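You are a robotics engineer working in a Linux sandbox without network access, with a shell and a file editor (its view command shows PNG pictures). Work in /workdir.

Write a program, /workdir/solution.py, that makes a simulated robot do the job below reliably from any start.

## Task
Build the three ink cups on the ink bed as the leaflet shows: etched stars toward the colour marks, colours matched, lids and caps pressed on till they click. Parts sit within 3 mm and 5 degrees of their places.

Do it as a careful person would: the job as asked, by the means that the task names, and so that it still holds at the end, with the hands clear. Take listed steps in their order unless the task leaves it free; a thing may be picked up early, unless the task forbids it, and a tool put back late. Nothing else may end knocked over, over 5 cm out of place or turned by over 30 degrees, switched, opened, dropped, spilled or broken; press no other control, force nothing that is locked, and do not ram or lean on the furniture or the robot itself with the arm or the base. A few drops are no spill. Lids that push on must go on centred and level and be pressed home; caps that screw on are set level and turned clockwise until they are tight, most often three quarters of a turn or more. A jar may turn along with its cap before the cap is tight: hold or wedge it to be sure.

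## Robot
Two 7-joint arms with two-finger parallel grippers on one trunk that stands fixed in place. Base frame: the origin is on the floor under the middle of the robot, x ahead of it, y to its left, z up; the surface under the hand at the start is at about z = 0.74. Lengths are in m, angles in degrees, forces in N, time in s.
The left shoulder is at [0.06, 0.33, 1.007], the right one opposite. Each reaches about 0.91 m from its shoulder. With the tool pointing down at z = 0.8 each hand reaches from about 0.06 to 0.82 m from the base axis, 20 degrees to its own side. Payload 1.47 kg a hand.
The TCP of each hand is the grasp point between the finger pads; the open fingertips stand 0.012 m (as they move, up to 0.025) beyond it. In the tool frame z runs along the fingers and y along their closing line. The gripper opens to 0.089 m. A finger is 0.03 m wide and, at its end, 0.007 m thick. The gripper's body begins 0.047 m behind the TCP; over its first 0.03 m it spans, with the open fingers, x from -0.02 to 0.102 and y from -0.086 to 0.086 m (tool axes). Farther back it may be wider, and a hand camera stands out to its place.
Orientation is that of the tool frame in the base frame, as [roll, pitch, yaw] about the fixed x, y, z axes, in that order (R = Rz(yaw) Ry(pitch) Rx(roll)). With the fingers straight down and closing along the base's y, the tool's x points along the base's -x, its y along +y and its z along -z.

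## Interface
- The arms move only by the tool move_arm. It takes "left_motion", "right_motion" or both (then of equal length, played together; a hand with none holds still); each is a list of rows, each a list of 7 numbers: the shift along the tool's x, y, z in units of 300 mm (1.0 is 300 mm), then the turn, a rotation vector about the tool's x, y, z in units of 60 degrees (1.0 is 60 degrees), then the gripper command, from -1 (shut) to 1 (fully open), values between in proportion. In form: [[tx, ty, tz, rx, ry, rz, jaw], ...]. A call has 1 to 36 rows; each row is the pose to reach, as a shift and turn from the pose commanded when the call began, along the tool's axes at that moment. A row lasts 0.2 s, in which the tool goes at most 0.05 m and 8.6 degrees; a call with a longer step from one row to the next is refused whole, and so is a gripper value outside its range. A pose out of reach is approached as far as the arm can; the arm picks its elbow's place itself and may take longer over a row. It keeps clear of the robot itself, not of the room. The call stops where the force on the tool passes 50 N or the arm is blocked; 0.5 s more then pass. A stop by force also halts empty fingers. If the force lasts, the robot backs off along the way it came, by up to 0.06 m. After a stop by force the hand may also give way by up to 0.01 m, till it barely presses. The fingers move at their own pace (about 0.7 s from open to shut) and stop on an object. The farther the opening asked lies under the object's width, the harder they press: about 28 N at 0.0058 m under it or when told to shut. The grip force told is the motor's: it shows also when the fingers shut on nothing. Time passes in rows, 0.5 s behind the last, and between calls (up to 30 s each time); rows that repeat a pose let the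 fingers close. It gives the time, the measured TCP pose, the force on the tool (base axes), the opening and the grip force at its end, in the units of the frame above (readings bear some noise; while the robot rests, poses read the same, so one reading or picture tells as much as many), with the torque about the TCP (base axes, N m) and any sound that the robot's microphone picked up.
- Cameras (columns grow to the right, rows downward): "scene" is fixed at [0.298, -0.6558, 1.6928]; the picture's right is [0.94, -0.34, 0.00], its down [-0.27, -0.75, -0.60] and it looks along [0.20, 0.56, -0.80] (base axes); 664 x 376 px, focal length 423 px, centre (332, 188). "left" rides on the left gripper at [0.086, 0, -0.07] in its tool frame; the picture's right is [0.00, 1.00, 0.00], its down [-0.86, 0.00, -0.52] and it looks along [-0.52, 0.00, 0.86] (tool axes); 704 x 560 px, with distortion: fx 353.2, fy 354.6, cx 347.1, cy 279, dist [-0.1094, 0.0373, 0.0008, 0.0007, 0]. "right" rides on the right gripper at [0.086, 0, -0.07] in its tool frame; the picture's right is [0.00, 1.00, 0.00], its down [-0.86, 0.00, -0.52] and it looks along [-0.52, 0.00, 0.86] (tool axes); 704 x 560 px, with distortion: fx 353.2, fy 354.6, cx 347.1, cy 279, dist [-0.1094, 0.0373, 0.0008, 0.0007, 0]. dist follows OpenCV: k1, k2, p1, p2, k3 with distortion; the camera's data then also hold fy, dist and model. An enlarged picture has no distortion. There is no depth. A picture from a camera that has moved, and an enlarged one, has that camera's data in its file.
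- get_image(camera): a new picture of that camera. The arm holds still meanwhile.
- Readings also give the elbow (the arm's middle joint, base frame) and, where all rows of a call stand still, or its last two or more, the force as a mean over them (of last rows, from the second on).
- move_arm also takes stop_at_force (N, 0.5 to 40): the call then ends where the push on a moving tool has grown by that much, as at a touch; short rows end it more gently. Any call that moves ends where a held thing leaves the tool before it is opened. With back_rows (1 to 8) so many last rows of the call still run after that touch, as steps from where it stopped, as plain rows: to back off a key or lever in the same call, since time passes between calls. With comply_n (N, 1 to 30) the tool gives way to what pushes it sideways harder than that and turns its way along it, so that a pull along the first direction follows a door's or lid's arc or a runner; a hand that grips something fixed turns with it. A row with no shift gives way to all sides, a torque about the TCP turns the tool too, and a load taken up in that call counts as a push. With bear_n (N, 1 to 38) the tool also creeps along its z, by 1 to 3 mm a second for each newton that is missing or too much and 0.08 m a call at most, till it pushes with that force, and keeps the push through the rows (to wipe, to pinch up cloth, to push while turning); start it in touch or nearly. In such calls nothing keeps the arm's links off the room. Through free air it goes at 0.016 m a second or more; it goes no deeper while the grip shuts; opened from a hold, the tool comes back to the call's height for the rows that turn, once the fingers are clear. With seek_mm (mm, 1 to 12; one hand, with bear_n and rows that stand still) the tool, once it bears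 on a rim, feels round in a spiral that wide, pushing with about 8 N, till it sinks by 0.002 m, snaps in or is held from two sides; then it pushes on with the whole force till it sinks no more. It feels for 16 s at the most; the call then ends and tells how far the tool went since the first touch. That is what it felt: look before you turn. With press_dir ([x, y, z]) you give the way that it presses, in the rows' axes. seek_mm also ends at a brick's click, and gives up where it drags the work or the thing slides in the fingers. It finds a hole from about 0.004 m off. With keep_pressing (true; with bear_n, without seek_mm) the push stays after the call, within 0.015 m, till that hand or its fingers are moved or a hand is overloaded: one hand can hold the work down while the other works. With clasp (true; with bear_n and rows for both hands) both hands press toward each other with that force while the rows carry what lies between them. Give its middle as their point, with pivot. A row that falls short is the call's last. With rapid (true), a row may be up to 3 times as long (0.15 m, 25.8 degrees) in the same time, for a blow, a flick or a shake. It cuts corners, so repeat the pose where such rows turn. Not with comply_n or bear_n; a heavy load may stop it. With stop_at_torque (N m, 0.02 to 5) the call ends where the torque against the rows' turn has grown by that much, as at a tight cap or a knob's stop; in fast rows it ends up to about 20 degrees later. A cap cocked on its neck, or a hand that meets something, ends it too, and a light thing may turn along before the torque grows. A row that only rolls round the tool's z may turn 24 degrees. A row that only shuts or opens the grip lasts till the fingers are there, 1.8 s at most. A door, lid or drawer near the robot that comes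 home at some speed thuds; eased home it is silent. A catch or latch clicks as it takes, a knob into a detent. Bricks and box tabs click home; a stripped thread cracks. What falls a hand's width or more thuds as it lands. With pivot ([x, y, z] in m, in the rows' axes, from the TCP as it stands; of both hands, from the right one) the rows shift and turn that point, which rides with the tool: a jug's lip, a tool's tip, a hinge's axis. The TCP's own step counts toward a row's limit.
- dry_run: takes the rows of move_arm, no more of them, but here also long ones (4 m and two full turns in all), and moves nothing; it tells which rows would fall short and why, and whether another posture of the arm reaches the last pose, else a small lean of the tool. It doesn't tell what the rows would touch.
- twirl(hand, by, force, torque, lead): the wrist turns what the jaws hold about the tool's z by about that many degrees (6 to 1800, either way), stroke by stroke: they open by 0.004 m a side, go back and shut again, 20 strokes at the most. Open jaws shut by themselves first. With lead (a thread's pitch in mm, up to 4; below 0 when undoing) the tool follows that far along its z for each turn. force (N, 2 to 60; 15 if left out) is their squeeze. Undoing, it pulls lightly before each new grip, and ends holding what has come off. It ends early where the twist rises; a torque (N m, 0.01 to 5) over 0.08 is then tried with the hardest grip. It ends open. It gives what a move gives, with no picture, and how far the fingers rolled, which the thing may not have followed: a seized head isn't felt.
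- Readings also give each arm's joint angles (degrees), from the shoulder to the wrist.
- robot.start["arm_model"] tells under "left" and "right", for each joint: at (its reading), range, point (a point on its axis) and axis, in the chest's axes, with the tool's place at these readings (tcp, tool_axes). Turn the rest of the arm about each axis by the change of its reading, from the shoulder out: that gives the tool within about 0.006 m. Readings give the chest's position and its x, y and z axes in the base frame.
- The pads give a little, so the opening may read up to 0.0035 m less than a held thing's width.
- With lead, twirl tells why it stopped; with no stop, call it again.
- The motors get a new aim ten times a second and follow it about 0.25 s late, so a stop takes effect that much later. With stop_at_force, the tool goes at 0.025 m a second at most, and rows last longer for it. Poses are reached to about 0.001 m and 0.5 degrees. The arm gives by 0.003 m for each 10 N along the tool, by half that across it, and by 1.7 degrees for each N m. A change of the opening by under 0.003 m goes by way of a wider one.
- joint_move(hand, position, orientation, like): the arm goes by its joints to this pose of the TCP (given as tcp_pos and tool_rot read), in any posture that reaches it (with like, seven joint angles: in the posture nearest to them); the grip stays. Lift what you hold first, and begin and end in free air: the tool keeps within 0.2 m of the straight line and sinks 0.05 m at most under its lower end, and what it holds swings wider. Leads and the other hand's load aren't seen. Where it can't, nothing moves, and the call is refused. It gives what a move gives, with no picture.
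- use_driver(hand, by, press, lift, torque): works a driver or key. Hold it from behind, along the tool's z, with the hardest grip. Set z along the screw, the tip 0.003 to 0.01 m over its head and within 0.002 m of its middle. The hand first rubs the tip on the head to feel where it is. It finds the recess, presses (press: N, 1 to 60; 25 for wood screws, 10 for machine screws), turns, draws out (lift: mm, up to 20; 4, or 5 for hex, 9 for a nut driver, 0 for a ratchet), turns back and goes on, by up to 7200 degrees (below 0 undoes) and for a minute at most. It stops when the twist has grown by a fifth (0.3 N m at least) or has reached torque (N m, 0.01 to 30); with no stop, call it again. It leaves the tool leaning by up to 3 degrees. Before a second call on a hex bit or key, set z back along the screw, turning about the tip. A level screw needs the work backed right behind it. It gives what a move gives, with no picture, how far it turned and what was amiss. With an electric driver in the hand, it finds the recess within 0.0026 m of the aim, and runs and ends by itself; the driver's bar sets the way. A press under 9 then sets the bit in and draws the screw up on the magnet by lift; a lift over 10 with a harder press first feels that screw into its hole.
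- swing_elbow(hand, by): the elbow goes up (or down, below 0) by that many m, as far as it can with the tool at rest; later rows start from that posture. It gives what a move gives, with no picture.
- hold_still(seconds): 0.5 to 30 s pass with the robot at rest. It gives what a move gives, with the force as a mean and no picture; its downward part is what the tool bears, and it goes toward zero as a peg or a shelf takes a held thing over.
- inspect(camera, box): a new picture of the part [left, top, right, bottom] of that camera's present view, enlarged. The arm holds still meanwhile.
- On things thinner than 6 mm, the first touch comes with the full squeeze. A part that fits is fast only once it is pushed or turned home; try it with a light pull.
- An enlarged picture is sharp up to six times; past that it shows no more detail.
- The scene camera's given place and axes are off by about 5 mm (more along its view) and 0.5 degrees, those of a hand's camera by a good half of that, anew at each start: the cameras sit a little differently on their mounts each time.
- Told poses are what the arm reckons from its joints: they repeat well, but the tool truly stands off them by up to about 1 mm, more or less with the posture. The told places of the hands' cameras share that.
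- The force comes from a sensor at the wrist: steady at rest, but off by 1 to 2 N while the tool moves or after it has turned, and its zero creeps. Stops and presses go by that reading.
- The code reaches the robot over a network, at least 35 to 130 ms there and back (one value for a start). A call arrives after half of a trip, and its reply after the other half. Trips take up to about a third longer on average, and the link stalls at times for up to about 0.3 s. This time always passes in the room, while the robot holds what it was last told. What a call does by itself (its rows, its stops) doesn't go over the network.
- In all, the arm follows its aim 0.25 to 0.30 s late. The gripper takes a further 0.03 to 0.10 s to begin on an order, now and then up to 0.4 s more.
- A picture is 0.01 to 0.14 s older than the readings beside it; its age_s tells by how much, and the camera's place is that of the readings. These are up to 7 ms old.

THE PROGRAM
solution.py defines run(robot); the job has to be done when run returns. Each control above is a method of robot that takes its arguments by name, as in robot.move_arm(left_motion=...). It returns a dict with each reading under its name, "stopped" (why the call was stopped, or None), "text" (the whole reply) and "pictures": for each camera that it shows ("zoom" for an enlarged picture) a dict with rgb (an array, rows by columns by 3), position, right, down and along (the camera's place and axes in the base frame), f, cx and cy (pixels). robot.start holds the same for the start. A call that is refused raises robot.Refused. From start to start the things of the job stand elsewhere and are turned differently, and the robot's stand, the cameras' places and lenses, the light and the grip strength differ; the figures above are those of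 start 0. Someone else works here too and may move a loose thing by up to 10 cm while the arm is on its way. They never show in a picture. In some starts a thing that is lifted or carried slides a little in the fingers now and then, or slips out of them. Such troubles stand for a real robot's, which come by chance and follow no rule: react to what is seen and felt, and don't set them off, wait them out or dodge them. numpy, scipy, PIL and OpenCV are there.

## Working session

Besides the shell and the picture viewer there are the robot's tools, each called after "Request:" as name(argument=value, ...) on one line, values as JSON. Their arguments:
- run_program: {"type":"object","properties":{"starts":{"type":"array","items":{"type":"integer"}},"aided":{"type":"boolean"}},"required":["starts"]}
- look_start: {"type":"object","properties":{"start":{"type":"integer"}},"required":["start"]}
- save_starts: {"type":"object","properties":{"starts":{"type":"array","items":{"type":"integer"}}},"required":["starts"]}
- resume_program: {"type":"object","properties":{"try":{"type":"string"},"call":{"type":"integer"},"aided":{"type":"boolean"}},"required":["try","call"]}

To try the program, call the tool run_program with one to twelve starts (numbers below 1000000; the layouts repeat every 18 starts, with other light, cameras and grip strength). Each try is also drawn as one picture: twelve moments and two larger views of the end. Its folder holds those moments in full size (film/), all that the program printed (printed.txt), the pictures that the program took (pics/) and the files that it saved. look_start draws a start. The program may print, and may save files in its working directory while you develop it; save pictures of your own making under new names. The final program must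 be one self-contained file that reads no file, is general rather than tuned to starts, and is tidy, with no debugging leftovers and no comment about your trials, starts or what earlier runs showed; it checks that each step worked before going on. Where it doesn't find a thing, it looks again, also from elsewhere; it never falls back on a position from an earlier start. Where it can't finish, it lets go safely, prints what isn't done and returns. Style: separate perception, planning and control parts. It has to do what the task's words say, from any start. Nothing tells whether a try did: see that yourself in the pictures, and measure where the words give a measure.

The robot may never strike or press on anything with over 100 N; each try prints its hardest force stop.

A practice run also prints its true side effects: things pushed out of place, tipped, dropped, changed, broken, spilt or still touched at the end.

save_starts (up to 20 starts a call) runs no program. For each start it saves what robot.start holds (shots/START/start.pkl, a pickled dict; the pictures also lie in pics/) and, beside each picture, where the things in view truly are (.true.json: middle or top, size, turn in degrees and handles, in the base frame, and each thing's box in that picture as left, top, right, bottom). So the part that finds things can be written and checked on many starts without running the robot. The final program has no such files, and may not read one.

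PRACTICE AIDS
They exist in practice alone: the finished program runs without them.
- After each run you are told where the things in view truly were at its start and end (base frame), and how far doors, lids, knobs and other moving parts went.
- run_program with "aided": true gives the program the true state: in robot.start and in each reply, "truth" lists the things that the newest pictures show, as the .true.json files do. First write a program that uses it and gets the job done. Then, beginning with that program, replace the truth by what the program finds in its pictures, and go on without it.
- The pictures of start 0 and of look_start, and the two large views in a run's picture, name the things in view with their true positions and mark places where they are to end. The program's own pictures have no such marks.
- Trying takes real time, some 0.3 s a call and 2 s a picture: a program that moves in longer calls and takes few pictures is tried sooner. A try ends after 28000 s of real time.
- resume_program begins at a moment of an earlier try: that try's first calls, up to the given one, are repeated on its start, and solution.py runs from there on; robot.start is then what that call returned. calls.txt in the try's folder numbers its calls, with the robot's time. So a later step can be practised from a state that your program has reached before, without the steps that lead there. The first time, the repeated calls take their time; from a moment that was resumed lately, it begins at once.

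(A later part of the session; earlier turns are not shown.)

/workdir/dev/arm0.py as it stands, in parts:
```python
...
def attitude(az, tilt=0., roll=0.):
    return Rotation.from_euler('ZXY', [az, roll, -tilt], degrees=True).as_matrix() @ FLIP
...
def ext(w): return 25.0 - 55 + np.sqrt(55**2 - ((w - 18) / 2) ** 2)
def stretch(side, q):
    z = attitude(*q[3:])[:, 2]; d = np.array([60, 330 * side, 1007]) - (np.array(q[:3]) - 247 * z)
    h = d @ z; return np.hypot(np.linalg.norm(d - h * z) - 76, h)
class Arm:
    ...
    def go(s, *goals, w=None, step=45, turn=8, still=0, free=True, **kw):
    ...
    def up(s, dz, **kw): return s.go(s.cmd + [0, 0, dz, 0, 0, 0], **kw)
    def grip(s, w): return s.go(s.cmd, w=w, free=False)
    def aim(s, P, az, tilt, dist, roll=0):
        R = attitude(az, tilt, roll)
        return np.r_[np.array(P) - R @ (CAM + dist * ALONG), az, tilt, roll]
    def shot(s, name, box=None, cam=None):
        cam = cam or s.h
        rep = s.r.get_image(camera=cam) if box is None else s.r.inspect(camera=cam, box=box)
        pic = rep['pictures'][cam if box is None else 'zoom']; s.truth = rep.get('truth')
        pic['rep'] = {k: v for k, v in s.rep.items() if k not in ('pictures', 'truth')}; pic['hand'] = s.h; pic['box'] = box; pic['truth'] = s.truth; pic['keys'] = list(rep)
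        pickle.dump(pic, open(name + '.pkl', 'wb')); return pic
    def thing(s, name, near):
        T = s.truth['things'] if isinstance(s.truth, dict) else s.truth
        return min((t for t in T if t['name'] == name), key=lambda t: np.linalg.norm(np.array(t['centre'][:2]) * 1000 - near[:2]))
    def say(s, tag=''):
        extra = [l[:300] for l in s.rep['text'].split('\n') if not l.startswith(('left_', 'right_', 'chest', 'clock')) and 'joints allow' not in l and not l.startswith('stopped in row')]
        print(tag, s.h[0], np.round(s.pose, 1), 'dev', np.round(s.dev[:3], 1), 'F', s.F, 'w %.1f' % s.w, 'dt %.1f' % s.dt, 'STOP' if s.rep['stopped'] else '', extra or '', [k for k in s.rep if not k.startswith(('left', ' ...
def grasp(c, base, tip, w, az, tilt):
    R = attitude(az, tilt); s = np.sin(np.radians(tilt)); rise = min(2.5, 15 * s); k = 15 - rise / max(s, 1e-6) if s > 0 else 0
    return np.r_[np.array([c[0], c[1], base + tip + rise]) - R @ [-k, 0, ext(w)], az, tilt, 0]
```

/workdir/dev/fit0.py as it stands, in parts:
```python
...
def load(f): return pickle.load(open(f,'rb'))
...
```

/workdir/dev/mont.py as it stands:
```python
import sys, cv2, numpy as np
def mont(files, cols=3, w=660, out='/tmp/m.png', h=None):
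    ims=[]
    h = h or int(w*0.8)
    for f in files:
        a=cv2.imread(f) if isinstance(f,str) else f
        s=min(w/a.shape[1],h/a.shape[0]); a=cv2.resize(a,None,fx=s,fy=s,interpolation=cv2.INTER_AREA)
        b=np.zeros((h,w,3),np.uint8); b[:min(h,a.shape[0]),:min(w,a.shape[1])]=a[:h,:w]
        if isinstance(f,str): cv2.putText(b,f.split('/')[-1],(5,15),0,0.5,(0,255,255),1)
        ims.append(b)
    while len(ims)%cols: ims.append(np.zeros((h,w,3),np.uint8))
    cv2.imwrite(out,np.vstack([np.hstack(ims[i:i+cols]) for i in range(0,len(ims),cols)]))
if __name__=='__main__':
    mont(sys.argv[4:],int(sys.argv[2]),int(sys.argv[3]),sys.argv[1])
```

Request:
run_program(starts=[6,7,8,9,10,11,12,13,14,15,16,17], aided=true)

```text
start 6: the program ran to its end; ended at 48 s after 32 calls; force stops 0; side effects: none; picture: runs/011_start6/film.png
truly, at the start (base frame, m): etched plate middle [0.39, 0.419, 0.745], turned -6.0 degrees; etched plate middle [0.58, 0.305, 0.745], turned 85.0 degrees; etched plate middle [0.461, 0.15, 0.745], turned -153.0 degrees; cup frame middle [0.771, 0.019, 0.75], turned -91.0 degrees; doctor ring middle [0.428, 0.308, 0.746], turned -175.0 degrees; doctor ring middle [0.678, 0.345, 0.746], turned 94.0 degrees; doctor ring middle [0.745, 0.484, 0.746], turned 51.0 degrees; cup barrel middle [0.839, 0.405, 0.761], turned -161.0 degrees; cup barrel middle [0.714, 0.231, 0.761], turned -127.0 degrees; cup barrel middle [0.753, 0.343, 0.761], turned 17.0 degrees; magnet core middle [0.452, 0.007, 0.767], turned 45.0 degrees; magnet core middle [0.516, -0.186, 0.767], turned 1.0 degrees; magnet core middle [0.736, -0.254, 0.767], turned -170.0 degrees; cup lid middle [0.601, -0.49, 0.755], turned 163.0 degrees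; cup lid middle [0.84, -0.288, 0.755], turned -86.0 degrees; cup lid middle [0.642, -0.374, 0.755], turned 74.0 degrees
truly, at the end (base frame, m): etched plate middle [0.39, 0.419, 0.745], turned -6.0 degrees; etched plate middle [0.58, 0.305, 0.745], turned 85.0 degrees; etched plate middle [0.461, 0.15, 0.745], turned -153.0 degrees; cup frame middle [0.771, 0.019, 0.75], turned -91.0 degrees; doctor ring middle [0.428, 0.308, 0.746], turned -175.0 degrees; doctor ring middle [0.678, 0.345, 0.746], turned 94.0 degrees; doctor ring middle [0.745, 0.484, 0.746], turned 51.0 degrees; cup barrel middle [0.839, 0.405, 0.761], turned -161.0 degrees; cup barrel middle [0.714, 0.231, 0.761], turned -127.0 degrees; cup barrel middle [0.753, 0.343, 0.761], turned 17.0 degrees; magnet core middle [0.452, 0.007, 0.767], turned 45.0 degrees; magnet core middle [0.516, -0.186, 0.767], turned 1.0 degrees; magnet core middle [0.736, -0.254, 0.767], turned -170.0 degrees; cup lid middle [0.601, -0.49, 0.755], turned 163.0 degrees; cup lid middle [0.84, -0.288, 0.755], turned -86.0 degrees; cup lid middle [0.642, -0.374, 0.755], turned 74.0 degrees

start 7: the program ran to its end; ended at 51 s after 32 calls; force stops 0; side effects: none; picture: runs/011_start7/film.png
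truly, at the start (base frame, m): etched plate middle [0.426, 0.309, 0.745], turned 28.0 degrees; etched plate middle [0.562, 0.294, 0.745], turned 107.0 degrees; etched plate middle [0.685, 0.527, 0.745], turned -15.0 degrees; cup frame middle [0.798, 0.0, 0.75], turned -90.0 degrees; doctor ring middle [0.448, 0.094, 0.746], turned -118.0 degrees; doctor ring middle [0.63, 0.392, 0.746], turned -95.0 degrees; doctor ring middle [0.517, 0.462, 0.746], turned 19.0 degrees; cup barrel middle [0.814, 0.201, 0.761], turned 15.0 degrees; cup barrel middle [0.749, 0.336, 0.761], turned -111.0 degrees; cup barrel middle [0.928, 0.345, 0.761], turned 4.0 degrees; magnet core middle [0.65, -0.473, 0.767], turned -46.0 degrees; magnet core middle [0.702, -0.358, 0.767], turned -48.0 degrees; magnet core middle [0.7, -0.233, 0.767], turned 16.0 degrees; cup lid middle [0.364, -0.383, 0.755], turned -5.0 degrees; cup lid middle [0.439, -0.198, 0.755], turned 158.0 degrees; cup lid middle [0.904, -0.413, 0.755], turned 79.0 degrees
truly, at the end (base frame, m): etched plate middle [0.426, 0.309, 0.745], turned 28.0 degrees; etched plate middle [0.562, 0.294, 0.745], turned 107.0 degrees; etched plate middle [0.685, 0.527, 0.745], turned -15.0 degrees; cup frame middle [0.798, 0.0, 0.75], turned -90.0 degrees; doctor ring middle [0.448, 0.094, 0.746], turned -118.0 degrees; doctor ring middle [0.63, 0.392, 0.746], turned -95.0 degrees; doctor ring middle [0.517, 0.462, 0.746], turned 19.0 degrees; cup barrel middle [0.814, 0.201, 0.761], turned 15.0 degrees; cup barrel middle [0.749, 0.336, 0.761], turned -111.0 degrees; cup barrel middle [0.928, 0.345, 0.761], turned 4.0 degrees; magnet core middle [0.65, -0.473, 0.767], turned -46.0 degrees; magnet core middle [0.702, -0.358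, 0.767], turned -48.0 degrees; magnet core middle [0.7, -0.233, 0.767], turned 16.0 degrees; cup lid middle [0.364, -0.383, 0.755], turned -5.0 degrees; cup lid middle [0.439, -0.198, 0.755], turned 158.0 degrees; cup lid middle [0.904, -0.413, 0.755], turned 79.0 degrees

start 8: the program ran to its end; ended at 47 s after 32 calls; force stops 0; side effects: none; picture: runs/011_start8/film.png
truly, at the start (base frame, m): etched plate middle [0.656, 0.4, 0.745], turned -76.0 degrees; etched plate middle [0.561, 0.24, 0.745], turned 75.0 degrees; etched plate middle [0.491, 0.15, 0.745], turned -95.0 degrees; cup frame middle [0.783, -0.183, 0.75], turned -83.0 degrees; doctor ring middle [0.38, 0.111, 0.746], turned 173.0 degrees; doctor ring middle [0.489, 0.03, 0.746], turned 164.0 degrees; doctor ring middle [0.45, 0.427, 0.746], turned 112.0 degrees; cup barrel middle [0.443, 0.338, 0.761], turned -38.0 degrees; cup barrel middle [0.793, 0.327, 0.761], turned 25.0 degrees; cup barrel middle [0.79, 0.221, 0.761], turned 172.0 degrees; magnet core middle [0.366, -0.387, 0.767], turned -14.0 degrees; magnet core middle [0.551, -0.056, 0.767], turned -51.0 degrees; magnet core middle [0.539, -0.482, 0.767], turned 47.0 degrees; cup lid middle [0.659, -0.445, 0.755], turned 136.0 degrees; cup lid middle [0.562, -0.363, 0.755], turned 112.0 degrees; cup lid middle [0.399, -0.251, 0.755], turned 112.0 degrees
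truly, at the end (base frame, m): etched plate middle [0.656, 0.4, 0.745], turned -76.0 degrees; etched plate middle [0.561, 0.24, 0.745], turned 75.0 degrees; etched plate middle [0.491, 0.15, 0.745], turned -95.0 degrees; cup frame middle [0.783, -0.183, 0.75], turned -83.0 degrees; doctor ring middle [0.38, 0.111, 0.746], turned 173.0 degrees; doctor ring middle [0.489, 0.03, 0.746], turned 164.0 degrees; doctor ring middle [0.45, 0.427, 0.746], turned 112.0 degrees; cup barrel middle [0.443, 0.338, 0.761], turned -38.0 degrees; cup barrel middle [0.793, 0.327, 0.761], turned 25.0 degrees; cup barrel middle [0.79, 0.221, 0.761], turned 172.0 degrees; magnet core middle [0.366, -0.387, 0.767], turned -14.0 degrees; magnet core middle [0.551, -0.056, 0.767], turned -51.0 degrees; magnet core middle [0.539, -0.482, 0.767], turned 47.0 degrees; cup lid middle [0.659, -0.445, 0.755], turned 136.0 degrees; cup lid middle [0.562, -0.363, 0.755], turned 112.0 degrees; cup lid middle [0.399, -0.251, 0.755], turned 112.0 degrees

start 9: the program ran to its end; ended at 50 s after 32 calls; force stops 0; side effects: none; picture: runs/011_start9/film.png
truly, at the start (base frame, m): etched plate middle [0.479, 0.33, 0.745], turned -113.0 degrees; etched plate middle [0.581, 0.217, 0.745], turned 79.0 degrees; etched plate middle [0.86, 0.215, 0.745], turned -142.0 degrees; cup frame middle [0.807, -0.066, 0.75], turned -101.0 degrees; doctor ring middle [0.512, -0.039, 0.746], turned 88.0 degrees; doctor ring middle [0.755, 0.213, 0.746], turned 80.0 degrees; doctor ring middle [0.692, 0.083, 0.746], turned 120.0 degrees; cup barrel middle [0.603, 0.346, 0.761], turned 121.0 degrees; cup barrel middle [0.696, 0.365, 0.761], turned 67.0 degrees; cup barrel middle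 [0.355, 0.183, 0.761], turned 129.0 degrees; magnet core middle [0.728, -0.445, 0.767], turned 152.0 degrees; magnet core middle [0.461, -0.58, 0.767], turned -5.0 degrees; magnet core middle [0.539, -0.374, 0.767], turned 83.0 degrees; cup lid middle [0.839, -0.297, 0.755], turned 66.0 degrees; cup lid middle [0.682, -0.315, 0.755], turned -180.0 degrees; cup lid middle [0.447, -0.186, 0.755], turned 178.0 degrees
truly, at the end (base frame, m): etched plate middle [0.479, 0.33, 0.745], turned -113.0 degrees; etched plate middle [0.581, 0.217, 0.745], turned 79.0 degrees; etched plate middle [0.86, 0.215, 0.745], turned -142.0 degrees; cup frame middle [0.807, -0.066, 0.75], turned -101.0 degrees; doctor ring middle [0.512, -0.039, 0.746], turned 88.0 degrees; doctor ring middle [0.755, 0.213, 0.746], turned 80.0 degrees; doctor ring middle [0.692, 0.083, 0.746], turned 120.0 degrees; cup barrel middle [0.603, 0.346, 0.761], turned 121.0 degrees; cup barrel middle [0.696, 0.365, 0.761], turned 67.0 degrees; cup barrel middle [0.355, 0.183, 0.761], turned 129.0 degrees; magnet core middle [0.728, -0.445, 0.767], turned 152.0 degrees; magnet core middle [0.461, -0.58, 0.767], turned -5.0 degrees; magnet core middle [0.539, -0.374, 0.767], turned 83.0 degrees; cup lid middle [0.839, -0.297, 0.755], turned 66.0 degrees; cup lid middle [0.682, -0.315, 0.755], turned -180.0 degrees; cup lid middle [0.447, -0.186, 0.755], turned 178.0 degrees

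start 10: the program ran to its end; ended at 49 s after 32 calls; force stops 0; side effects: none; picture: runs/011_start10/film.png
truly, at the start (base frame, m): etched plate middle [0.598, 0.485, 0.745], turned -120.0 degrees; etched plate middle [0.485, 0.36, 0.745], turned -143.0 degrees; etched plate middle [0.514, -0.053, 0.745], turned 63.0 degrees; cup frame middle [0.829, -0.033, 0.75], turned -83.0 degrees; doctor ring middle [0.461, 0.045, 0.746], turned 71.0 degrees; doctor ring middle [0.544, 0.146, 0.746], turned 120.0 degrees; doctor ring middle [0.641, 0.307, 0.746], turned -149.0 degrees; cup barrel middle [0.715, 0.209, 0.761], turned 48.0 degrees; cup barrel middle [0.715, 0.469, 0.761], turned 78.0 degrees; cup barrel middle [0.793, 0.296, 0.761], turned -96.0 degrees; magnet core middle [0.675, -0.246, 0.767], turned 176.0 degrees; magnet core middle [0.565, -0.26, 0.767], turned -110.0 degrees; magnet core middle [0.722, -0.508, 0.767], turned 21.0 degrees; cup lid middle [0.642, -0.427, 0.755], turned 89.0 degrees; cup lid middle [0.919, -0.271, 0.755], turned 18.0 degrees; cup lid middle [0.805, -0.247, 0.755], turned 19.0 degrees
truly, at the end (base frame, m): etched plate middle [0.598, 0.485, 0.745], turned -120.0 degrees; etched plate middle [0.485, 0.36, 0.745], turned -143.0 degrees; etched plate middle [0.514, -0.053, 0.745], turned 63.0 degrees; cup frame middle [0.829, -0.033, 0.75], turned -83.0 degrees; doctor ring middle [0.461, 0.045, 0.746], turned 71.0 degrees; doctor ring middle [0.544, 0.146, 0.746], turned 120.0 degrees; doctor ring middle [0.641, 0.307, 0.746], turned -149.0 degrees; cup barrel middle [0.715, 0.209, 0.761], turned 48.0 degrees; cup barrel middle [0.715, 0.469, 0.761], turned 78.0 degrees; cup barrel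 middle [0.793, 0.296, 0.761], turned -96.0 degrees; magnet core middle [0.675, -0.246, 0.767], turned 176.0 degrees; magnet core middle [0.565, -0.26, 0.767], turned -110.0 degrees; magnet core middle [0.722, -0.508, 0.767], turned 21.0 degrees; cup lid middle [0.642, -0.427, 0.755], turned 89.0 degrees; cup lid middle [0.919, -0.271, 0.755], turned 18.0 degrees; cup lid middle [0.805, -0.247, 0.755], turned 19.0 degrees

start 11: the program ran to its end; ended at 49 s after 32 calls; force stops 0; side effects: none; picture: runs/011_start11/film.png
truly, at the start (base frame, m): etched plate middle [0.767, 0.485, 0.745], turned 49.0 degrees; etched plate middle [0.889, 0.271, 0.745], turned -81.0 degrees; etched plate middle [0.464, 0.163, 0.745], turned 65.0 degrees; cup frame middle [0.787, -0.078, 0.75], turned -80.0 degrees; doctor ring middle [0.754, 0.17, 0.746], turned 2.0 degrees; doctor ring middle [0.434, 0.33, 0.746], turned -43.0 degrees; doctor ring middle [0.625, 0.451, 0.746], turned 50.0 degrees; cup barrel middle [0.572, 0.284, 0.761], turned -44.0 degrees; cup barrel middle [0.664, 0.307, 0.761], turned 159.0 degrees; cup barrel middle [0.456, 0.497, 0.761], turned -92.0 degrees; magnet core middle [0.751, -0.498, 0.767], turned 112.0 degrees; magnet core middle [0.752, -0.286, 0.767], turned 172.0 degrees; magnet core middle [0.582, -0.471, 0.767], turned 134.0 degrees; cup lid middle [0.423, -0.208, 0.755], turned 70.0 degrees; cup lid middle [0.561, -0.188, 0.755], turned 99.0 degrees; cup lid middle [0.798, -0.36, 0.755], turned -82.0 degrees
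truly, at the end (base frame, m): etched plate middle [0.767, 0.485, 0.745], turned 49.0 degrees; etched plate middle [0.889, 0.271, 0.745], turned -81.0 degrees; etched plate middle [0.464, 0.163, 0.745], turned 65.0 degrees; cup frame middle [0.787, -0.078, 0.75], turned -80.0 degrees; doctor ring middle [0.754, 0.17, 0.746], turned 2.0 degrees; doctor ring middle [0.434, 0.33, 0.746], turned -43.0 degrees; doctor ring middle [0.625, 0.451, 0.746], turned 50.0 degrees; cup barrel middle [0.572, 0.284, 0.761], turned -44.0 degrees; cup barrel middle [0.664, 0.307, 0.761], turned 159.0 degrees; cup barrel middle [0.456, 0.497, 0.761], turned -92.0 degrees; magnet core middle [0.751, -0.498, 0.767], turned 112.0 degrees; magnet core middle [0.752, -0.286, 0.767], turned 172.0 degrees; magnet core middle [0.582, -0.471, 0.767], turned 134.0 degrees; cup lid middle [0.423, -0.208, 0.755], turned 70.0 degrees; cup lid middle [0.561, -0.188, 0.755], turned 99.0 degrees; cup lid middle [0.798, -0.36, 0.755], turned -82.0 degrees

start 12: the program ran to its end; ended at 46 s after 32 calls; force stops 0; side effects: none; picture: runs/011_start12/film.png
truly, at the start (base frame, m): etched plate middle [0.542, 0.345, 0.745], turned -117.0 degrees; etched plate middle [0.48, 0.071, 0.745], turned 56.0 degrees; etched plate middle [0.44, 0.245, 0.745], turned -90.0 degrees; cup frame middle [0.816, -0.024, 0.75], turned -93.0 degrees; doctor ring middle [0.528, -0.109, 0.746], turned -1.0 degrees; doctor ring middle [0.476, 0.513, 0.746], turned 19.0 degrees; doctor ring middle [0.715, 0.289, 0.746], turned 34.0 degrees; cup barrel middle [0.764, 0.366, 0.761], turned 4.0 degrees; cup barrel middle [0.702, 0.47, 0.761], turned -47.0 degrees; cup barrel middle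 [0.609, 0.199, 0.761], turned -31.0 degrees; magnet core middle [0.499, -0.27, 0.767], turned 84.0 degrees; magnet core middle [0.439, -0.098, 0.767], turned -29.0 degrees; magnet core middle [0.657, -0.311, 0.767], turned 2.0 degrees; cup lid middle [0.61, -0.441, 0.755], turned -148.0 degrees; cup lid middle [0.703, -0.227, 0.755], turned 79.0 degrees; cup lid middle [0.786, -0.465, 0.755], turned -178.0 degrees
truly, at the end (base frame, m): etched plate middle [0.542, 0.345, 0.745], turned -117.0 degrees; etched plate middle [0.48, 0.071, 0.745], turned 56.0 degrees; etched plate middle [0.44, 0.245, 0.745], turned -90.0 degrees; cup frame middle [0.816, -0.024, 0.75], turned -93.0 degrees; doctor ring middle [0.528, -0.109, 0.746], turned -1.0 degrees; doctor ring middle [0.476, 0.513, 0.746], turned 19.0 degrees; doctor ring middle [0.715, 0.289, 0.746], turned 34.0 degrees; cup barrel middle [0.764, 0.366, 0.761], turned 4.0 degrees; cup barrel middle [0.702, 0.47, 0.761], turned -47.0 degrees; cup barrel middle [0.609, 0.199, 0.761], turned -31.0 degrees; magnet core middle [0.499, -0.27, 0.767], turned 84.0 degrees; magnet core middle [0.439, -0.098, 0.767], turned -29.0 degrees; magnet core middle [0.657, -0.311, 0.767], turned 2.0 degrees; cup lid middle [0.61, -0.441, 0.755], turned -148.0 degrees; cup lid middle [0.703, -0.227, 0.755], turned 79.0 degrees; cup lid middle [0.786, -0.465, 0.755], turned -178.0 degrees

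start 13: the program ran to its end; ended at 53 s after 32 calls; force stops 0; side effects: none; picture: runs/011_start13/film.png
truly, at the start (base frame, m): etched plate middle [0.451, 0.376, 0.745], turned 164.0 degrees; etched plate middle [0.63, 0.328, 0.745], turned 109.0 degrees; etched plate middle [0.501, 0.142, 0.745], turned -86.0 degrees; cup frame middle [0.78, 0.017, 0.75], turned -97.0 degrees; doctor ring middle [0.653, 0.221, 0.746], turned 9.0 degrees; doctor ring middle [0.511, -0.038, 0.746], turned 177.0 degrees; doctor ring middle [0.566, 0.498, 0.746], turned -176.0 degrees; cup barrel middle [0.755, 0.225, 0.761], turned 166.0 degrees; cup barrel middle [0.774, 0.306, 0.761], turned 76.0 degrees; cup barrel middle [0.758, 0.445, 0.761], turned 35.0 degrees; magnet core middle [0.642, -0.284, 0.767], turned 82.0 degrees; magnet core middle [0.793, -0.3, 0.767], turned -68.0 degrees; magnet core middle [0.669, -0.378, 0.767], turned 173.0 degrees; cup lid middle [0.783, -0.408, 0.755], turned 68.0 degrees; cup lid middle [0.429, -0.043, 0.755], turned 42.0 degrees; cup lid middle [0.818, -0.213, 0.755], turned 98.0 degrees
truly, at the end (base frame, m): etched plate middle [0.451, 0.376, 0.745], turned 164.0 degrees; etched plate middle [0.63, 0.328, 0.745], turned 109.0 degrees; etched plate middle [0.501, 0.142, 0.745], turned -86.0 degrees; cup frame middle [0.78, 0.017, 0.75], turned -97.0 degrees; doctor ring middle [0.653, 0.221, 0.746], turned 9.0 degrees; doctor ring middle [0.511, -0.038, 0.746], turned 177.0 degrees; doctor ring middle [0.566, 0.498, 0.746], turned -176.0 degrees; cup barrel middle [0.755, 0.225, 0.761], turned 166.0 degrees; cup barrel middle [0.774, 0.306, 0.761], turned 76.0 degrees; cup barrel middle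 [0.758, 0.445, 0.761], turned 35.0 degrees; magnet core middle [0.642, -0.284, 0.767], turned 82.0 degrees; magnet core middle [0.793, -0.3, 0.767], turned -68.0 degrees; magnet core middle [0.669, -0.378, 0.767], turned 173.0 degrees; cup lid middle [0.783, -0.408, 0.755], turned 68.0 degrees; cup lid middle [0.429, -0.043, 0.755], turned 42.0 degrees; cup lid middle [0.818, -0.213, 0.755], turned 98.0 degrees

start 14: the program ran to its end; ended at 50 s after 32 calls; force stops 0; side effects: none; picture: runs/011_start14/film.png
truly, at the start (base frame, m): etched plate middle [0.461, 0.446, 0.745], turned -109.0 degrees; etched plate middle [0.555, 0.269, 0.745], turned 4.0 degrees; etched plate middle [0.504, -0.015, 0.745], turned 157.0 degrees; cup frame middle [0.773, 0.004, 0.75], turned -96.0 degrees; doctor ring middle [0.455, 0.119, 0.746], turned -36.0 degrees; doctor ring middle [0.677, 0.339, 0.746], turned 77.0 degrees; doctor ring middle [0.747, 0.502, 0.746], turned 70.0 degrees; cup barrel middle [0.821, 0.377, 0.761], turned -73.0 degrees; cup barrel middle [0.772, 0.232, 0.761], turned 54.0 degrees; cup barrel middle [0.374, 0.289, 0.761], turned 15.0 degrees; magnet core middle [0.447, -0.428, 0.767], turned 133.0 degrees; magnet core middle [0.394, -0.207, 0.767], turned 38.0 degrees; magnet core middle [0.471, -0.13, 0.767], turned -142.0 degrees; cup lid middle [0.547, -0.287, 0.755], turned -38.0 degrees; cup lid middle [0.584, -0.433, 0.755], turned -116.0 degrees; cup lid middle [0.659, -0.257, 0.755], turned -32.0 degrees
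truly, at the end (base frame, m): etched plate middle [0.461, 0.446, 0.745], turned -109.0 degrees; etched plate middle [0.555, 0.269, 0.745], turned 4.0 degrees; etched plate middle [0.504, -0.015, 0.745], turned 157.0 degrees; cup frame middle [0.773, 0.004, 0.75], turned -96.0 degrees; doctor ring middle [0.455, 0.119, 0.746], turned -36.0 degrees; doctor ring middle [0.677, 0.339, 0.746], turned 77.0 degrees; doctor ring middle [0.747, 0.502, 0.746], turned 70.0 degrees; cup barrel middle [0.821, 0.377, 0.761], turned -73.0 degrees; cup barrel middle [0.772, 0.232, 0.761], turned 54.0 degrees; cup barrel middle [0.374, 0.289, 0.761], turned 15.0 degrees; magnet core middle [0.447, -0.428, 0.767], turned 133.0 degrees; magnet core middle [0.394, -0.207, 0.767], turned 38.0 degrees; magnet core middle [0.471, -0.13, 0.767], turned -142.0 degrees; cup lid middle [0.547, -0.287, 0.755], turned -38.0 degrees; cup lid middle [0.584, -0.433, 0.755], turned -116.0 degrees; cup lid middle [0.659, -0.257, 0.755], turned -32.0 degrees

start 15: the program ran to its end; ended at 47 s after 32 calls; force stops 0; side effects: none; picture: runs/011_start15/film.png
truly, at the start (base frame, m): etched plate middle [0.47, 0.139, 0.745], turned 170.0 degrees; etched plate middle [0.636, 0.085, 0.745], turned -26.0 degrees; etched plate middle [0.491, -0.053, 0.745], turned -9.0 degrees; cup frame middle [0.78, -0.106, 0.75], turned -99.0 degrees; doctor ring middle [0.535, -0.281, 0.746], turned -170.0 degrees; doctor ring middle [0.879, 0.188, 0.746], turned 167.0 degrees; doctor ring middle [0.771, 0.132, 0.746], turned -3.0 degrees; cup barrel middle [0.638, 0.304, 0.761], turned -90.0 degrees; cup barrel middle [0.736, 0.359, 0.761], turned -49.0 degrees; cup barrel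 middle [0.744, 0.221, 0.761], turned 24.0 degrees; magnet core middle [0.627, -0.542, 0.767], turned 40.0 degrees; magnet core middle [0.418, -0.317, 0.767], turned -57.0 degrees; magnet core middle [0.505, -0.387, 0.767], turned 1.0 degrees; cup lid middle [0.816, -0.42, 0.755], turned -50.0 degrees; cup lid middle [0.558, -0.727, 0.755], turned 117.0 degrees; cup lid middle [0.414, -0.443, 0.755], turned -168.0 degrees
truly, at the end (base frame, m): etched plate middle [0.47, 0.139, 0.745], turned 170.0 degrees; etched plate middle [0.636, 0.085, 0.745], turned -26.0 degrees; etched plate middle [0.491, -0.053, 0.745], turned -9.0 degrees; cup frame middle [0.78, -0.106, 0.75], turned -99.0 degrees; doctor ring middle [0.535, -0.281, 0.746], turned -170.0 degrees; doctor ring middle [0.879, 0.188, 0.746], turned 167.0 degrees; doctor ring middle [0.771, 0.132, 0.746], turned -3.0 degrees; cup barrel middle [0.638, 0.304, 0.761], turned -90.0 degrees; cup barrel middle [0.736, 0.359, 0.761], turned -49.0 degrees; cup barrel middle [0.744, 0.221, 0.761], turned 24.0 degrees; magnet core middle [0.627, -0.542, 0.767], turned 40.0 degrees; magnet core middle [0.418, -0.317, 0.767], turned -57.0 degrees; magnet core middle [0.505, -0.387, 0.767], turned 1.0 degrees; cup lid middle [0.816, -0.42, 0.755], turned -50.0 degrees; cup lid middle [0.558, -0.727, 0.755], turned 117.0 degrees; cup lid middle [0.414, -0.443, 0.755], turned -168.0 degrees

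start 16: the program ran to its end; ended at 50 s after 32 calls; force stops 0; side effects: none; picture: runs/011_start16/film.png
truly, at the start (base frame, m): etched plate middle [0.612, 0.277, 0.745], turned -88.0 degrees; etched plate middle [0.682, 0.158, 0.745], turned 92.0 degrees; etched plate middle [0.467, -0.092, 0.745], turned -19.0 degrees; cup frame middle [0.8, -0.115, 0.75], turned -93.0 degrees; doctor ring middle [0.753, 0.402, 0.746], turned 47.0 degrees; doctor ring middle [0.793, 0.232, 0.746], turned 90.0 degrees; doctor ring middle [0.585, 0.088, 0.746], turned 104.0 degrees; cup barrel middle [0.447, 0.078, 0.761], turned -18.0 degrees; cup barrel middle [0.606, 0.41, 0.761], turned 95.0 degrees; cup barrel middle [0.804, 0.116, 0.761], turned 68.0 degrees; magnet core middle [0.435, -0.551, 0.767], turned -159.0 degrees; magnet core middle [0.881, -0.407, 0.767], turned -60.0 degrees; magnet core middle [0.737, -0.378, 0.767], turned -165.0 degrees; cup lid middle [0.664, -0.572, 0.755], turned 138.0 degrees; cup lid middle [0.361, -0.228, 0.755], turned 9.0 degrees; cup lid middle [0.644, -0.345, 0.755], turned 130.0 degrees
truly, at the end (base frame, m): etched plate middle [0.612, 0.277, 0.745], turned -88.0 degrees; etched plate middle [0.682, 0.158, 0.745], turned 92.0 degrees; etched plate middle [0.467, -0.092, 0.745], turned -19.0 degrees; cup frame middle [0.8, -0.115, 0.75], turned -93.0 degrees; doctor ring middle [0.753, 0.402, 0.746], turned 47.0 degrees; doctor ring middle [0.793, 0.232, 0.746], turned 90.0 degrees; doctor ring middle [0.585, 0.088, 0.746], turned 104.0 degrees; cup barrel middle [0.447, 0.078, 0.761], turned -18.0 degrees; cup barrel middle [0.606, 0.41, 0.761], turned 95.0 degrees; cup barrel middle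 [0.804, 0.116, 0.761], turned 68.0 degrees; magnet core middle [0.435, -0.551, 0.767], turned -159.0 degrees; magnet core middle [0.881, -0.407, 0.767], turned -60.0 degrees; magnet core middle [0.737, -0.378, 0.767], turned -165.0 degrees; cup lid middle [0.664, -0.572, 0.755], turned 138.0 degrees; cup lid middle [0.361, -0.228, 0.755], turned 9.0 degrees; cup lid middle [0.644, -0.345, 0.755], turned 130.0 degrees

start 17: the program ran to its end; ended at 50 s after 32 calls; force stops 0; side effects: none; picture: runs/011_start17/film.png
truly, at the start (base frame, m): etched plate middle [0.512, 0.367, 0.745], turned -4.0 degrees; etched plate middle [0.529, 0.55, 0.745], turned -75.0 degrees; etched plate middle [0.373, 0.074, 0.745], turned 1.0 degrees; cup frame middle [0.772, -0.019, 0.75], turned -83.0 degrees; doctor ring middle [0.713, 0.369, 0.746], turned 100.0 degrees; doctor ring middle [0.726, 0.181, 0.746], turned -90.0 degrees; doctor ring middle [0.727, 0.282, 0.746], turned -167.0 degrees; cup barrel middle [0.734, 0.475, 0.761], turned 25.0 degrees; cup barrel middle [0.874, 0.245, 0.761], turned -146.0 degrees; cup barrel middle [0.58, 0.206, 0.761], turned -80.0 degrees; magnet core middle [0.546, -0.228, 0.767], turned 36.0 degrees; magnet core middle [0.692, -0.379, 0.767], turned -167.0 degrees; magnet core middle [0.459, -0.109, 0.767], turned 30.0 degrees; cup lid middle [0.841, -0.441, 0.755], turned 50.0 degrees; cup lid middle [0.517, 0.017, 0.755], turned -126.0 degrees; cup lid middle [0.742, -0.292, 0.755], turned -37.0 degrees
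truly, at the end (base frame, m): etched plate middle [0.512, 0.367, 0.745], turned -4.0 degrees; etched plate middle [0.529, 0.55, 0.745], turned -75.0 degrees; etched plate middle [0.373, 0.074, 0.745], turned 1.0 degrees; cup frame middle [0.772, -0.019, 0.75], turned -83.0 degrees; doctor ring middle [0.713, 0.369, 0.746], turned 100.0 degrees; doctor ring middle [0.726, 0.181, 0.746], turned -90.0 degrees; doctor ring middle [0.727, 0.282, 0.746], turned -167.0 degrees; cup barrel middle [0.734, 0.475, 0.761], turned 25.0 degrees; cup barrel middle [0.874, 0.245, 0.761], turned -146.0 degrees; cup barrel middle [0.58, 0.206, 0.761], turned -80.0 degrees; magnet core middle [0.546, -0.228, 0.767], turned 36.0 degrees; magnet core middle [0.692, -0.379, 0.767], turned -167.0 degrees; magnet core middle [0.459, -0.109, 0.767], turned 30.0 degrees; cup lid middle [0.841, -0.441, 0.755], turned 50.0 degrees; cup lid middle [0.517, 0.017, 0.755], turned -126.0 degrees; cup lid middle [0.742, -0.292, 0.755], turned -37.0 degrees
```

```bash
cd /workdir; cat dev/arm0.py > solution.py; cat >> solution.py <<'E'
def run(robot):
    R = Arm(robot, 'right'); L = Arm(robot, 'left')
    def park(A): A.go(np.r_[A.cmd[:2], 960], [380, 360 * A.side, 1000, 0, 0, 0])
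    def pick(A, c, base, tip, w, az, tilt):
        q = grasp(c, base, tip, w, az, tilt)
        A.go(np.r_[A.cmd[:2], max(A.cmd[2], 900)], np.r_[q[:2], 900, q[3:]], w=min(88, w + 16)); A.go(q + [0, 0, 40, 0, 0, 0]); A.go(q, step=10)
        A.grip(0); A.go(q + [0, 0, 20, 0, 0, 0], np.r_[q[:2], 900]); return q
    def put(A, name, q, w, above=22, bear=8, presses=()):
        print(name, 'goal', q.round(1))
        A.go(np.r_[q[:2], 920, q[3:]]); A.go(q + [0, 0, above + 50, 0, 0, 0]); A.shot(name.split()[-1] + '_look%d' % A.rep['clock']); A.go(q + [0, 0, above, 0, 0, 0]); A.shot(name.split()[-1] + '_hover%d' % A.rep['clock'])
        A.go(q - [0, 0, 6, 0, 0, 0], step=2, stop_at_force=4); A.say('  touch')
        A.go(A.cmd, still=3, bear_n=bear, seek_mm=4, press_dir=1); A.say('  seek')
        for f in presses:
            A.go(A.cmd, still=6, bear_n=f, press_dir=1); A.say('  press %d' % f)
        A.shot(name.split()[-1] + '_in%d' % A.rep['clock'])
        A.grip(w + 10); A.say('  open'); A.up(60); A.shot(name.split()[-1] + '_after%d' % A.rep['clock'])
        try: t = A.thing(name, q); print('   ', t['centre'], t['yaw'], t['tilt'], t['foot_top_z'])
        except ValueError: pass
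    park(R); park(L)
    pick(L, (483.3, 337.5), 739.2, 3, 56, -29, 0)
    put(L, 'etched plate', grasp((650.4, 88), 753.6, 3, 56, -180, 0), 56, 10)
    pick(L, (438, 101), 739.2, 3, 56, -34, 10)
    put(L, 'etched plate', grasp((652, 1.5), 753.6, 3, 56, 0, 10), 56, 10); park(L)
    rib = np.array([763.5, -165.3, 740.3]); az, tilt = -90, 10
    for roll in range(0, 50):
        A = attitude(az, tilt, roll)
        low = min((A @ [x, y, ext(16)])[2] for x in (-15, 15) for y in (-15, 15))
        mid = A @ [0, 0, ext(16)]; z = 740.3 + 4.5 - low
        t = (755 - (z + mid[2])) / -A[2, 2]; P = mid - t * A[:, 2]
        q = np.r_[rib[:2] - P[:2], z, az, tilt, roll]
        if stretch(-1, q) < 640: break
    print('roll', roll, q, attitude(az, tilt, roll)[:, 2], t)
    R.go([600, -160, 900, az, tilt, roll], q + [-6, 0, 30, 0, 0, 0], w=16); R.go(q, step=5, stop_at_force=5); R.grip(0); R.say('rib')
    R.go(R.cmd + [-10, 0, 50, 0, 0, 0], step=5); R.go([640, -100, 900, az, tilt, 0]); R.go([640, -100, 900, 90, tilt, 0]); R.go([707, -4, 860]); R.shot('frame_held')
    f = R.thing('cup frame', R.p); print(f, R.pose)
    q = np.r_[R.p + np.array([672.7, 0, 754 + 11 + 10]) - np.array(f['centre']) * 1000, 90, tilt, 0]
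    put(R, 'cup frame', q, 5, 22); park(R)
    pick(L, (773.8, 279.6), 739.2, 5, 50, 0, 20)
    put(L, 'doctor ring', grasp((671.6, 1.2), 763.6, 5, 50, 0, 20), 50, 10)
    pick(L, (559, 205), 739.2, 25, 50, 0, 0)
    put(L, 'cup barrel', grasp((669.4, -1.5), 769.6, 25, 50, 0, 0), 50, 12); park(L)
    pick(R, (429.4, -124.3), 740.3, 40, 12, 0, 0)
    put(R, 'magnet core', grasp((671.5, 2), 772.5, 40, 12, 0, 0), 12, 45)
    pick(R, (703, -473), 740.3, 5, 57, 0, 0)
    put(R, 'cup lid', grasp((669.5, 2), 806, 5, 57, 0, 0), 57, 25, 8, (12, 16, 20, 25, 30))
    R.go([560, -260, 960, 0, 31, 0]); R.shot('caps')
    c = np.array(R.thing('filler cap', np.array([600, -200]))['centre']) * 1000; print(c)
    pick(R, c[:2] + [0.4, 0.8], 740.3, 3, 18, 0, 0); R.say('cap')
    put(R, 'filler cap', grasp((671.5, 2), 829, 3, 18, 0, 0), 18, 15, 4, (6, 9, 12, 16, 20, 25))
    R.go(R.aim([670, 0, 800], 0, -25, 200)); R.shot('done', [200, 160, 500, 400])
E
```

```text
(no output)
```

Request:
run_program(starts=[0], aided=true)

```text
start 0: the program ran to its end; ended at 283 s after 151 calls; force stops 0; side effects: none; picture: runs/012_start0/film.png
truly, at the start (base frame, m): etched plate middle [0.513, 0.462, 0.745], turned 113.0 degrees; etched plate middle [0.483, 0.337, 0.745], turned 61.0 degrees; etched plate middle [0.438, 0.101, 0.745], turned -124.0 degrees; cup frame middle [0.797, -0.166, 0.75], turned 90.0 degrees; doctor ring middle [0.83, 0.184, 0.746], turned -160.0 degrees; doctor ring middle [0.918, 0.402, 0.746], turned 39.0 degrees; doctor ring middle [0.774, 0.279, 0.746], turned 115.0 degrees; cup barrel middle [0.766, 0.07, 0.761], turned -151.0 degrees; cup barrel middle [0.559, 0.205, 0.761], turned 109.0 degrees; cup barrel middle [0.629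, 0.288, 0.761], turned 113.0 degrees; magnet core middle [0.429, -0.125, 0.767], turned 79.0 degrees; magnet core middle [0.554, 0.058, 0.767], turned -145.0 degrees; magnet core middle [0.368, -0.271, 0.767], turned -131.0 degrees; cup lid middle [0.491, -0.249, 0.755], turned -110.0 degrees; cup lid middle [0.703, -0.474, 0.755], turned -33.0 degrees; cup lid middle [0.595, -0.387, 0.755], turned 125.0 degrees
truly, at the end (base frame, m): etched plate middle [0.513, 0.462, 0.745], turned 113.0 degrees; etched plate middle [0.65, 0.088, 0.761], turned -90.0 degrees; etched plate middle [0.65, 0.0, 0.761], turned -90.0 degrees; cup frame middle [0.673, 0.001, 0.777], turned -90.0 degrees; doctor ring middle [0.671, 0.002, 0.772], turned 124.0 degrees; cup barrel middle [0.766, 0.07, 0.761], turned -151.0 degrees; cup barrel middle [0.671, 0.002, 0.793], turned 108.0 degrees; cup barrel middle [0.629, 0.288, 0.761], turned 113.0 degrees; magnet core middle [0.671, 0.002, 0.801], turned 80.0 degrees; magnet core middle [0.554, 0.058, 0.767], turned -145.0 degrees; magnet core middle [0.368, -0.271, 0.767], turned -131.0 degrees; cup lid middle [0.491, -0.249, 0.755], turned -110.0 degrees; cup lid middle [0.671, 0.002, 0.824], turned -33.0 degrees; cup lid middle [0.595, -0.387, 0.755], turned 125.0 degrees; filler cap middle [0.671, 0.002, 0.841], turned -135.0 degrees; filler cap middle [0.579, -0.201, 0.747], turned 14.0 degrees
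0.4  3.3] w 22.4 dt 1.1   
    [0.669, 0.0, 0.801] 81.0 0 [0.774, 0.828]
cup lid goal [669.5   2.  832.4   0.    0.    0. ]
  touch r [669.8   2.7 841.8  -0.    0.2  -0.1] dev [ 0.3  0.7 15.4] F [ 0.  -0.1 -0.1] w 55.9 dt 2.8 STOP  
  seek r [667.1   0.1 836.1  -0.3   0.5  -0.1] dev [-2.4 -2.1 -5.7] F [ 0.7 -0.2  1.3] w 55.9 dt 4.5 STOP ['the right tool went since the first touch: [-0.0027, -0.0026, -0.0058]', 'heard: snap'] ['the right tool went since the first touch', 'heard']
  press 12 r [667.9   0.6 835.7  -0.3   0.7  -0.1] dev [-1.6 -1.6 -6.1] F [-3.  -2.2 12. ] w 55.9 dt 2.0   
  press 16 r [668.    0.6 835.7  -0.3   0.7  -0.1] dev [0.1 0.  0. ] F [-5.  -2.9 15.9] w 55.9 dt 2.0   
  press 20 r [668.1   0.6 835.7  -0.3   0.8  -0.1] dev [0.1 0.  0. ] F [-5.  -3.6 19.2] w 55.9 dt 2.0   
  press 25 r [668.3   0.8 835.6  -0.4   1.   -0.1] dev [ 0.2  0.2 -0.1] F [-7.6 -5.2 24.5] w 55.9 dt 2.0   
  press 30 r [669.7   1.5 835.5  -0.4   1.4   0.1] dev [ 1.4  0.7 -0.1] F [-9.9 -6.5 30.1] w 55.9 dt 2.0   
  open r [669.5   1.3 835.3  -0.4   1.5   0.1] dev [-0.2 -0.2 -0.2] F [ 0.  -0.1 -0.4] w 67.2 dt 1.9   
    [0.67, 0.001, 0.824] -34.0 0 [0.809, 0.84]
[ 687. -395.  747.]
cap r [ 686.6 -394.2  899.6    0.3   -0.    -0.1] dev [-0.8  0.  -0.4] F [-0.1  0.  -0.3] w 18.1 dt 1.6   
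filler cap goal [671.5   2.  857.    0.    0.    0. ]
  touch r [670.9   2.3 866.9  -0.3  -0.1   0.2] dev [-0.6  0.3 15.9] F [ 0.  -0.1  0.7] w 18.1 dt 1.8 STOP  
  seek r [668.3   2.4 860.5  -0.3  -0.2   0. ] dev [-3.1  0.4 -6.4] F [0.  0.  0.8] w 18.1 dt 5.0 STOP ['the right tool went since the first touch: [-0.0028, 0.0, -0.0062]', 'heard: snap'] ['the right tool went since the first touch', 'heard']
  press 6 r [668.4   2.4 860.4  -0.3  -0.1   0. ] dev [-3.   0.4 -6.5] F [-2.7 -1.6  6.9] w 18.1 dt 2.0   
  press 9 r [668.6   2.4 860.4  -0.3   0.   -0. ] dev [0.2 0.  0. ] F [-3.8 -2.2  9.2] w 18.1 dt 1.9   
  press 12 r [668.9   2.3 860.5  -0.3   0.1   0. ] dev [ 0.3 -0.1  0.1] F [-4.4 -2.5 11.5] w 18.1 dt 2.1   
  press 16 r [669.1   2.2 860.4  -0.3   0.3   0.1] dev [ 0.2 -0.1 -0.1] F [-4.8 -2.9 15.9] w 18.1 dt 2.0   
  press 20 r [669.9   2.6 860.3  -0.4   0.6   0.2] dev [ 0.8  0.4 -0.1] F [-5.9 -4.2 20.4] w 17.5 dt 2.0   
  press 25 r [671.1   2.9 859.1  -0.4   0.6   0.2] dev [ 1.2  0.3 -1.2] F [-7.9 -5.7 25.4] w 17.5 dt 1.9   
  open r [670.6   2.6 859.1  -0.4   0.6   0.2] dev [-0.5 -0.3  0. ] F [-0.1  0.1  0.3] w 28.1 dt 1.9   
    [0.671, 0.002, 0.841] -135.0 0 [0.833, 0.848]
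```

```bash
cd /workdir; head -c 5000 runs/012_start0/printed.txt
```

```text
etched plate goal [ 650.4   88.   778.2 -180.     0.     0. ]
  touch l [ 649.6   87.8  783.7 -180.     0.1    0.1] dev [-0.8 -0.2 11.5] F [ 0.4  0.  -2.1] w 55.9 dt 1.6 STOP  
  seek l [ 650.8   87.8  779.5 -180.4    0.4   -0.1] dev [ 0.6 -0.  -4.2] F [-0.5  0.3 -1.4] w 55.9 dt 7.6 STOP ['the left tool went since the first touch: [0.0011, 0.0004, -0.0042]'] ['the left tool went since the first touch']
  open l [ 651.4   87.6  778.8 -180.4    0.3   -0.1] dev [ 1.2 -0.2 -4.9] F [0.1 0.  0. ] w 65.6 dt 1.1   
    [0.65, 0.088, 0.761] -90.0 0 [0.756, 0.766]
etched plate goal [648.8   1.5 780.5   0.   10.    0. ]
  touch l [649.7   1.5 785.4  -0.1  10.1  -0. ] dev [ 0.9  0.  10.9] F [ 0.  -0.2 -2.2] w 55.9 dt 1.7 STOP  
  seek l [645.6   0.4 780.9   0.   10.8  -0.5] dev [-3.2 -1.1 -4.5] F [ 2.7 -0.9 -1.4] w 55.9 dt 12.5 STOP ['the left tool went since the first touch: [-0.0039, -0.0013, -0.0043]'] ['the left tool went since the first touch']
  open l [645.6   0.4 780.7   0.   10.7  -0.3] dev [-3.2 -1.1 -4.7] F [0.  0.  0.3] w 65.6 dt 1.4   
    [0.65, 0.0, 0.761] -90.0 0 [0.756, 0.766]
roll 5 [ 761.91 -162.08  773.22  -90.     10.      5.  ] [ 0.09 -0.17 -0.98] 6.419435372754412
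rib r [ 761.4 -161.5  773.4  -89.8    9.8    4.9] dev [-0.3  0.2  0.2] F [0.4 0.  0.1] w 4.9 dt 1.1   
{'name': 'cup frame', 'centre': [0.674, 0.001, 0.835], 'size': [0.308, 0.072, 0.02], 'yaw': -90.0, 'tilt': 0, 'foot_top_z': [0.825, 0.846]} [707.9   -3.9  859.3   89.68   9.9   -0.1 ]
cup frame goal [706.6  -4.9 799.3  90.   10.    0. ]
  touch r [706.8  -4.4 800.3  90.1  10.    0. ] dev [0.2 0.5 7. ] F [-0.4 -0.2 -1.4] w 4.9 dt 3.4 STOP  
  seek r [705.6  -4.8 800.4  89.7  10.3  -0.9] dev [-1.   0.1  0.1] F [ 0.9  0.  -1.3] w 5.1 dt 5.7 STOP ['the right tool went since the first touch: [-0.0014, -0.0007, 0.0001]'] ['the right tool went since the first touch']
  open r [705.8  -4.8 800.8  89.7  10.3  -0.9] dev [-0.8  0.1  0.5] F [0.2 0.4 0.2] w 14.9 dt 1.0   
    [0.673, 0.0, 0.777] -90.0 0 [0.767, 0.787]
doctor ring goal [671.1   1.2 795.    0.   20.    0. ]
  touch l [671.2   0.4 800.6   0.   20.    0.1] dev [ 0.1 -0.8 11.6] F [ 0.2 -0.2  0.3] w 50.0 dt 1.8 STOP  
  seek l [670.1  -0.  796.6   1.3  19.3  -0.1] dev [-1. -1. -4.] F [-0.5 -0.2  0.2] w 50.0 dt 16.1 STOP ['the left tool went since the first touch: [-0.0014, -0.0001, -0.0038]'] ['the left tool went since the first touch']
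  open l [670.3   0.1 795.7   1.4  19.3  -0.1] dev [-0.8 -0.9 -4.9] F [-0.3  0.1 -0.1] w 59.9 dt 1.0   
    [0.671, 0.0, 0.772] 117.0 0 [0.766, 0.779]
cup barrel goal [669.4  -1.5 817.2   0.    0.    0. ]
  touch l [669.2  -1.1 824.5  -0.2   0.1   0.1] dev [-0.2  0.4 13.3] F [ 0.2  0.  -0.2] w 50.0 dt 1.3 STOP  
  seek l [667.3   1.  817.5   2.7   0.1   0.6] dev [-2.3  2.4 -7. ] F [ 1.6 -2.8  5.7] w 49.1 dt 17.2  ['the left tool went since the first touch: [-0.0023, 0.002, -0.0069]'] ['the left tool went since the first touch']
  open l [667.3   1.1 817.4   2.7   0.    0.5] dev [ 0.   0.1 -0.1] F [-0.1 -0.2  0.1] w 59.9 dt 1.5   
    [0.668, 0.001, 0.793] 107.0 0 [0.772, 0.815]
magnet core goal [671.5   2.  837.4   0.    0.    0. ]
  touch r [671.8   2.7 844.5   0.1   0.1   0.1] dev [ 0.3  0.7 13.1] F [-0.3 -0.3  0.7] w 11.9 dt 5.2 STOP  
  seek r [668.8  -0.3 838.    0.1   0.4  -0.2] dev [-2.7 -2.3 -6.5] F [-0.3 -0.3  1.4] w 11.9 dt 7.8 STOP ['the right tool went since the first touch: [-0.0033, -0.0031, -0.0065]'] ['the right tool went since the first touch']
  open r [669.1   0.1 840.1   0.1   0.4  -0.1] dev [-2.4 -1.9 -4.4] F [-0.2  0.4  3.3] w 22.4 dt 1.1   
    [0.669, 0.0, 0.801] 81.0 0 [0.774, 0.828]
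cup lid goal [669.5   2.  832.4   0.    0.    0. ]
  touch r [669.8   2.7 841.8  -0.    0.2  -0.1] dev [ 0.3  0.7 15.4] F [ 0.  -0.1 -0.1] w 55.9 dt 2.8 STOP  
  seek r [667.1   0.1 836.1  -0.3   0.5  -0.1] dev [-2.4 -2.1 -5.7] F [ 0.7 -0.2  1.3] w 55.9 dt 4.5 STOP ['the right tool went since the first touch: [-0.0027, -0.0026, -0.0058]', 'heard: snap'] ['the right tool went since the first touch', 'heard']
  press 12 r [667.9   0.6 835.7  -0.3   0.7  -0.1] dev [-1.6 -1.6 -6.1] F [-3.  -2.2 12. ] w 55.9 dt 2.0   
  press 16 r [668.    0.6 835.7  -0.3   0.7  -0.1] dev [0.1 0.  0. ] F [-5.  -2.9 15.9] w 55.9 dt 2.0   
  press 20 r [668.1   0.6 835.7  -0.3   0.8  -0.1] dev [0.1 0.  0. ] F [-5.  -3.6 19.2] w 55.9 dt 2.0   
  press 25 r [668.3   0.8 835.6  -0.4   1.   -0.1] dev [ 0.2  0.2 -0.1] F [-7.6 -5.2 24.5] w 55.9 dt 2.0   
  press 30 r [669.7   1.5 835.5  -0.4   1.4   0.1] dev [ 1.4  0.7 -0.1] F [-9.9 -6.5 30.1] w 55.9 dt 2.0   
  open r [669.5   1.3 835.3  -0.4   1.5   0.1] dev [-0.2 -0.2 -0.2] F [ 0.  -0.1 -0.4] w 67.2 dt 1.9   
    [0.67, 0.001, 0.824] -34.0 0 [0.809, 0.84]
[ 687. -395.  747.]
cap r [ 686.6 -394.2  899.6    0.3   -0.    -0.1] dev [-0.8  0.  -0.4] F [-0.1  0.  -0.3] w 18.1 dt 1.6   
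filler cap goal [671.5   2.  857.    0.    0.    0. ]
  touch r [670.9   2.3 866.9  -0.3  -0.1   0.2] dev [-0.6  0.3 15.9] F [ 0.  -0.1  0.7] w 18.1 d
```

```bash
cd /workdir; cat > dev/show.py <<'E'
import sys,pickle,cv2,glob
sys.path.insert(0,'/workdir/dev')
from mont import mont
ims=[]
for f in sys.argv[3:]:
    a=pickle.load(open(f,'rb'))['rgb'][:,:,::-1].copy(); cv2.putText(a,'/'.join(f.split('/')[-2:]),(5,20),0,0.7,(0,255,255),2); ims.append(a)
mont(ims,int(sys.argv[1]),int(sys.argv[2]),'/tmp/m.png')
E
python3 dev/show.py 4 480 runs/010_start1/s_*.pkl runs/011_start{8,15,17,11,13,9}/s_left_3.pkl
```

```text
(no output)
```

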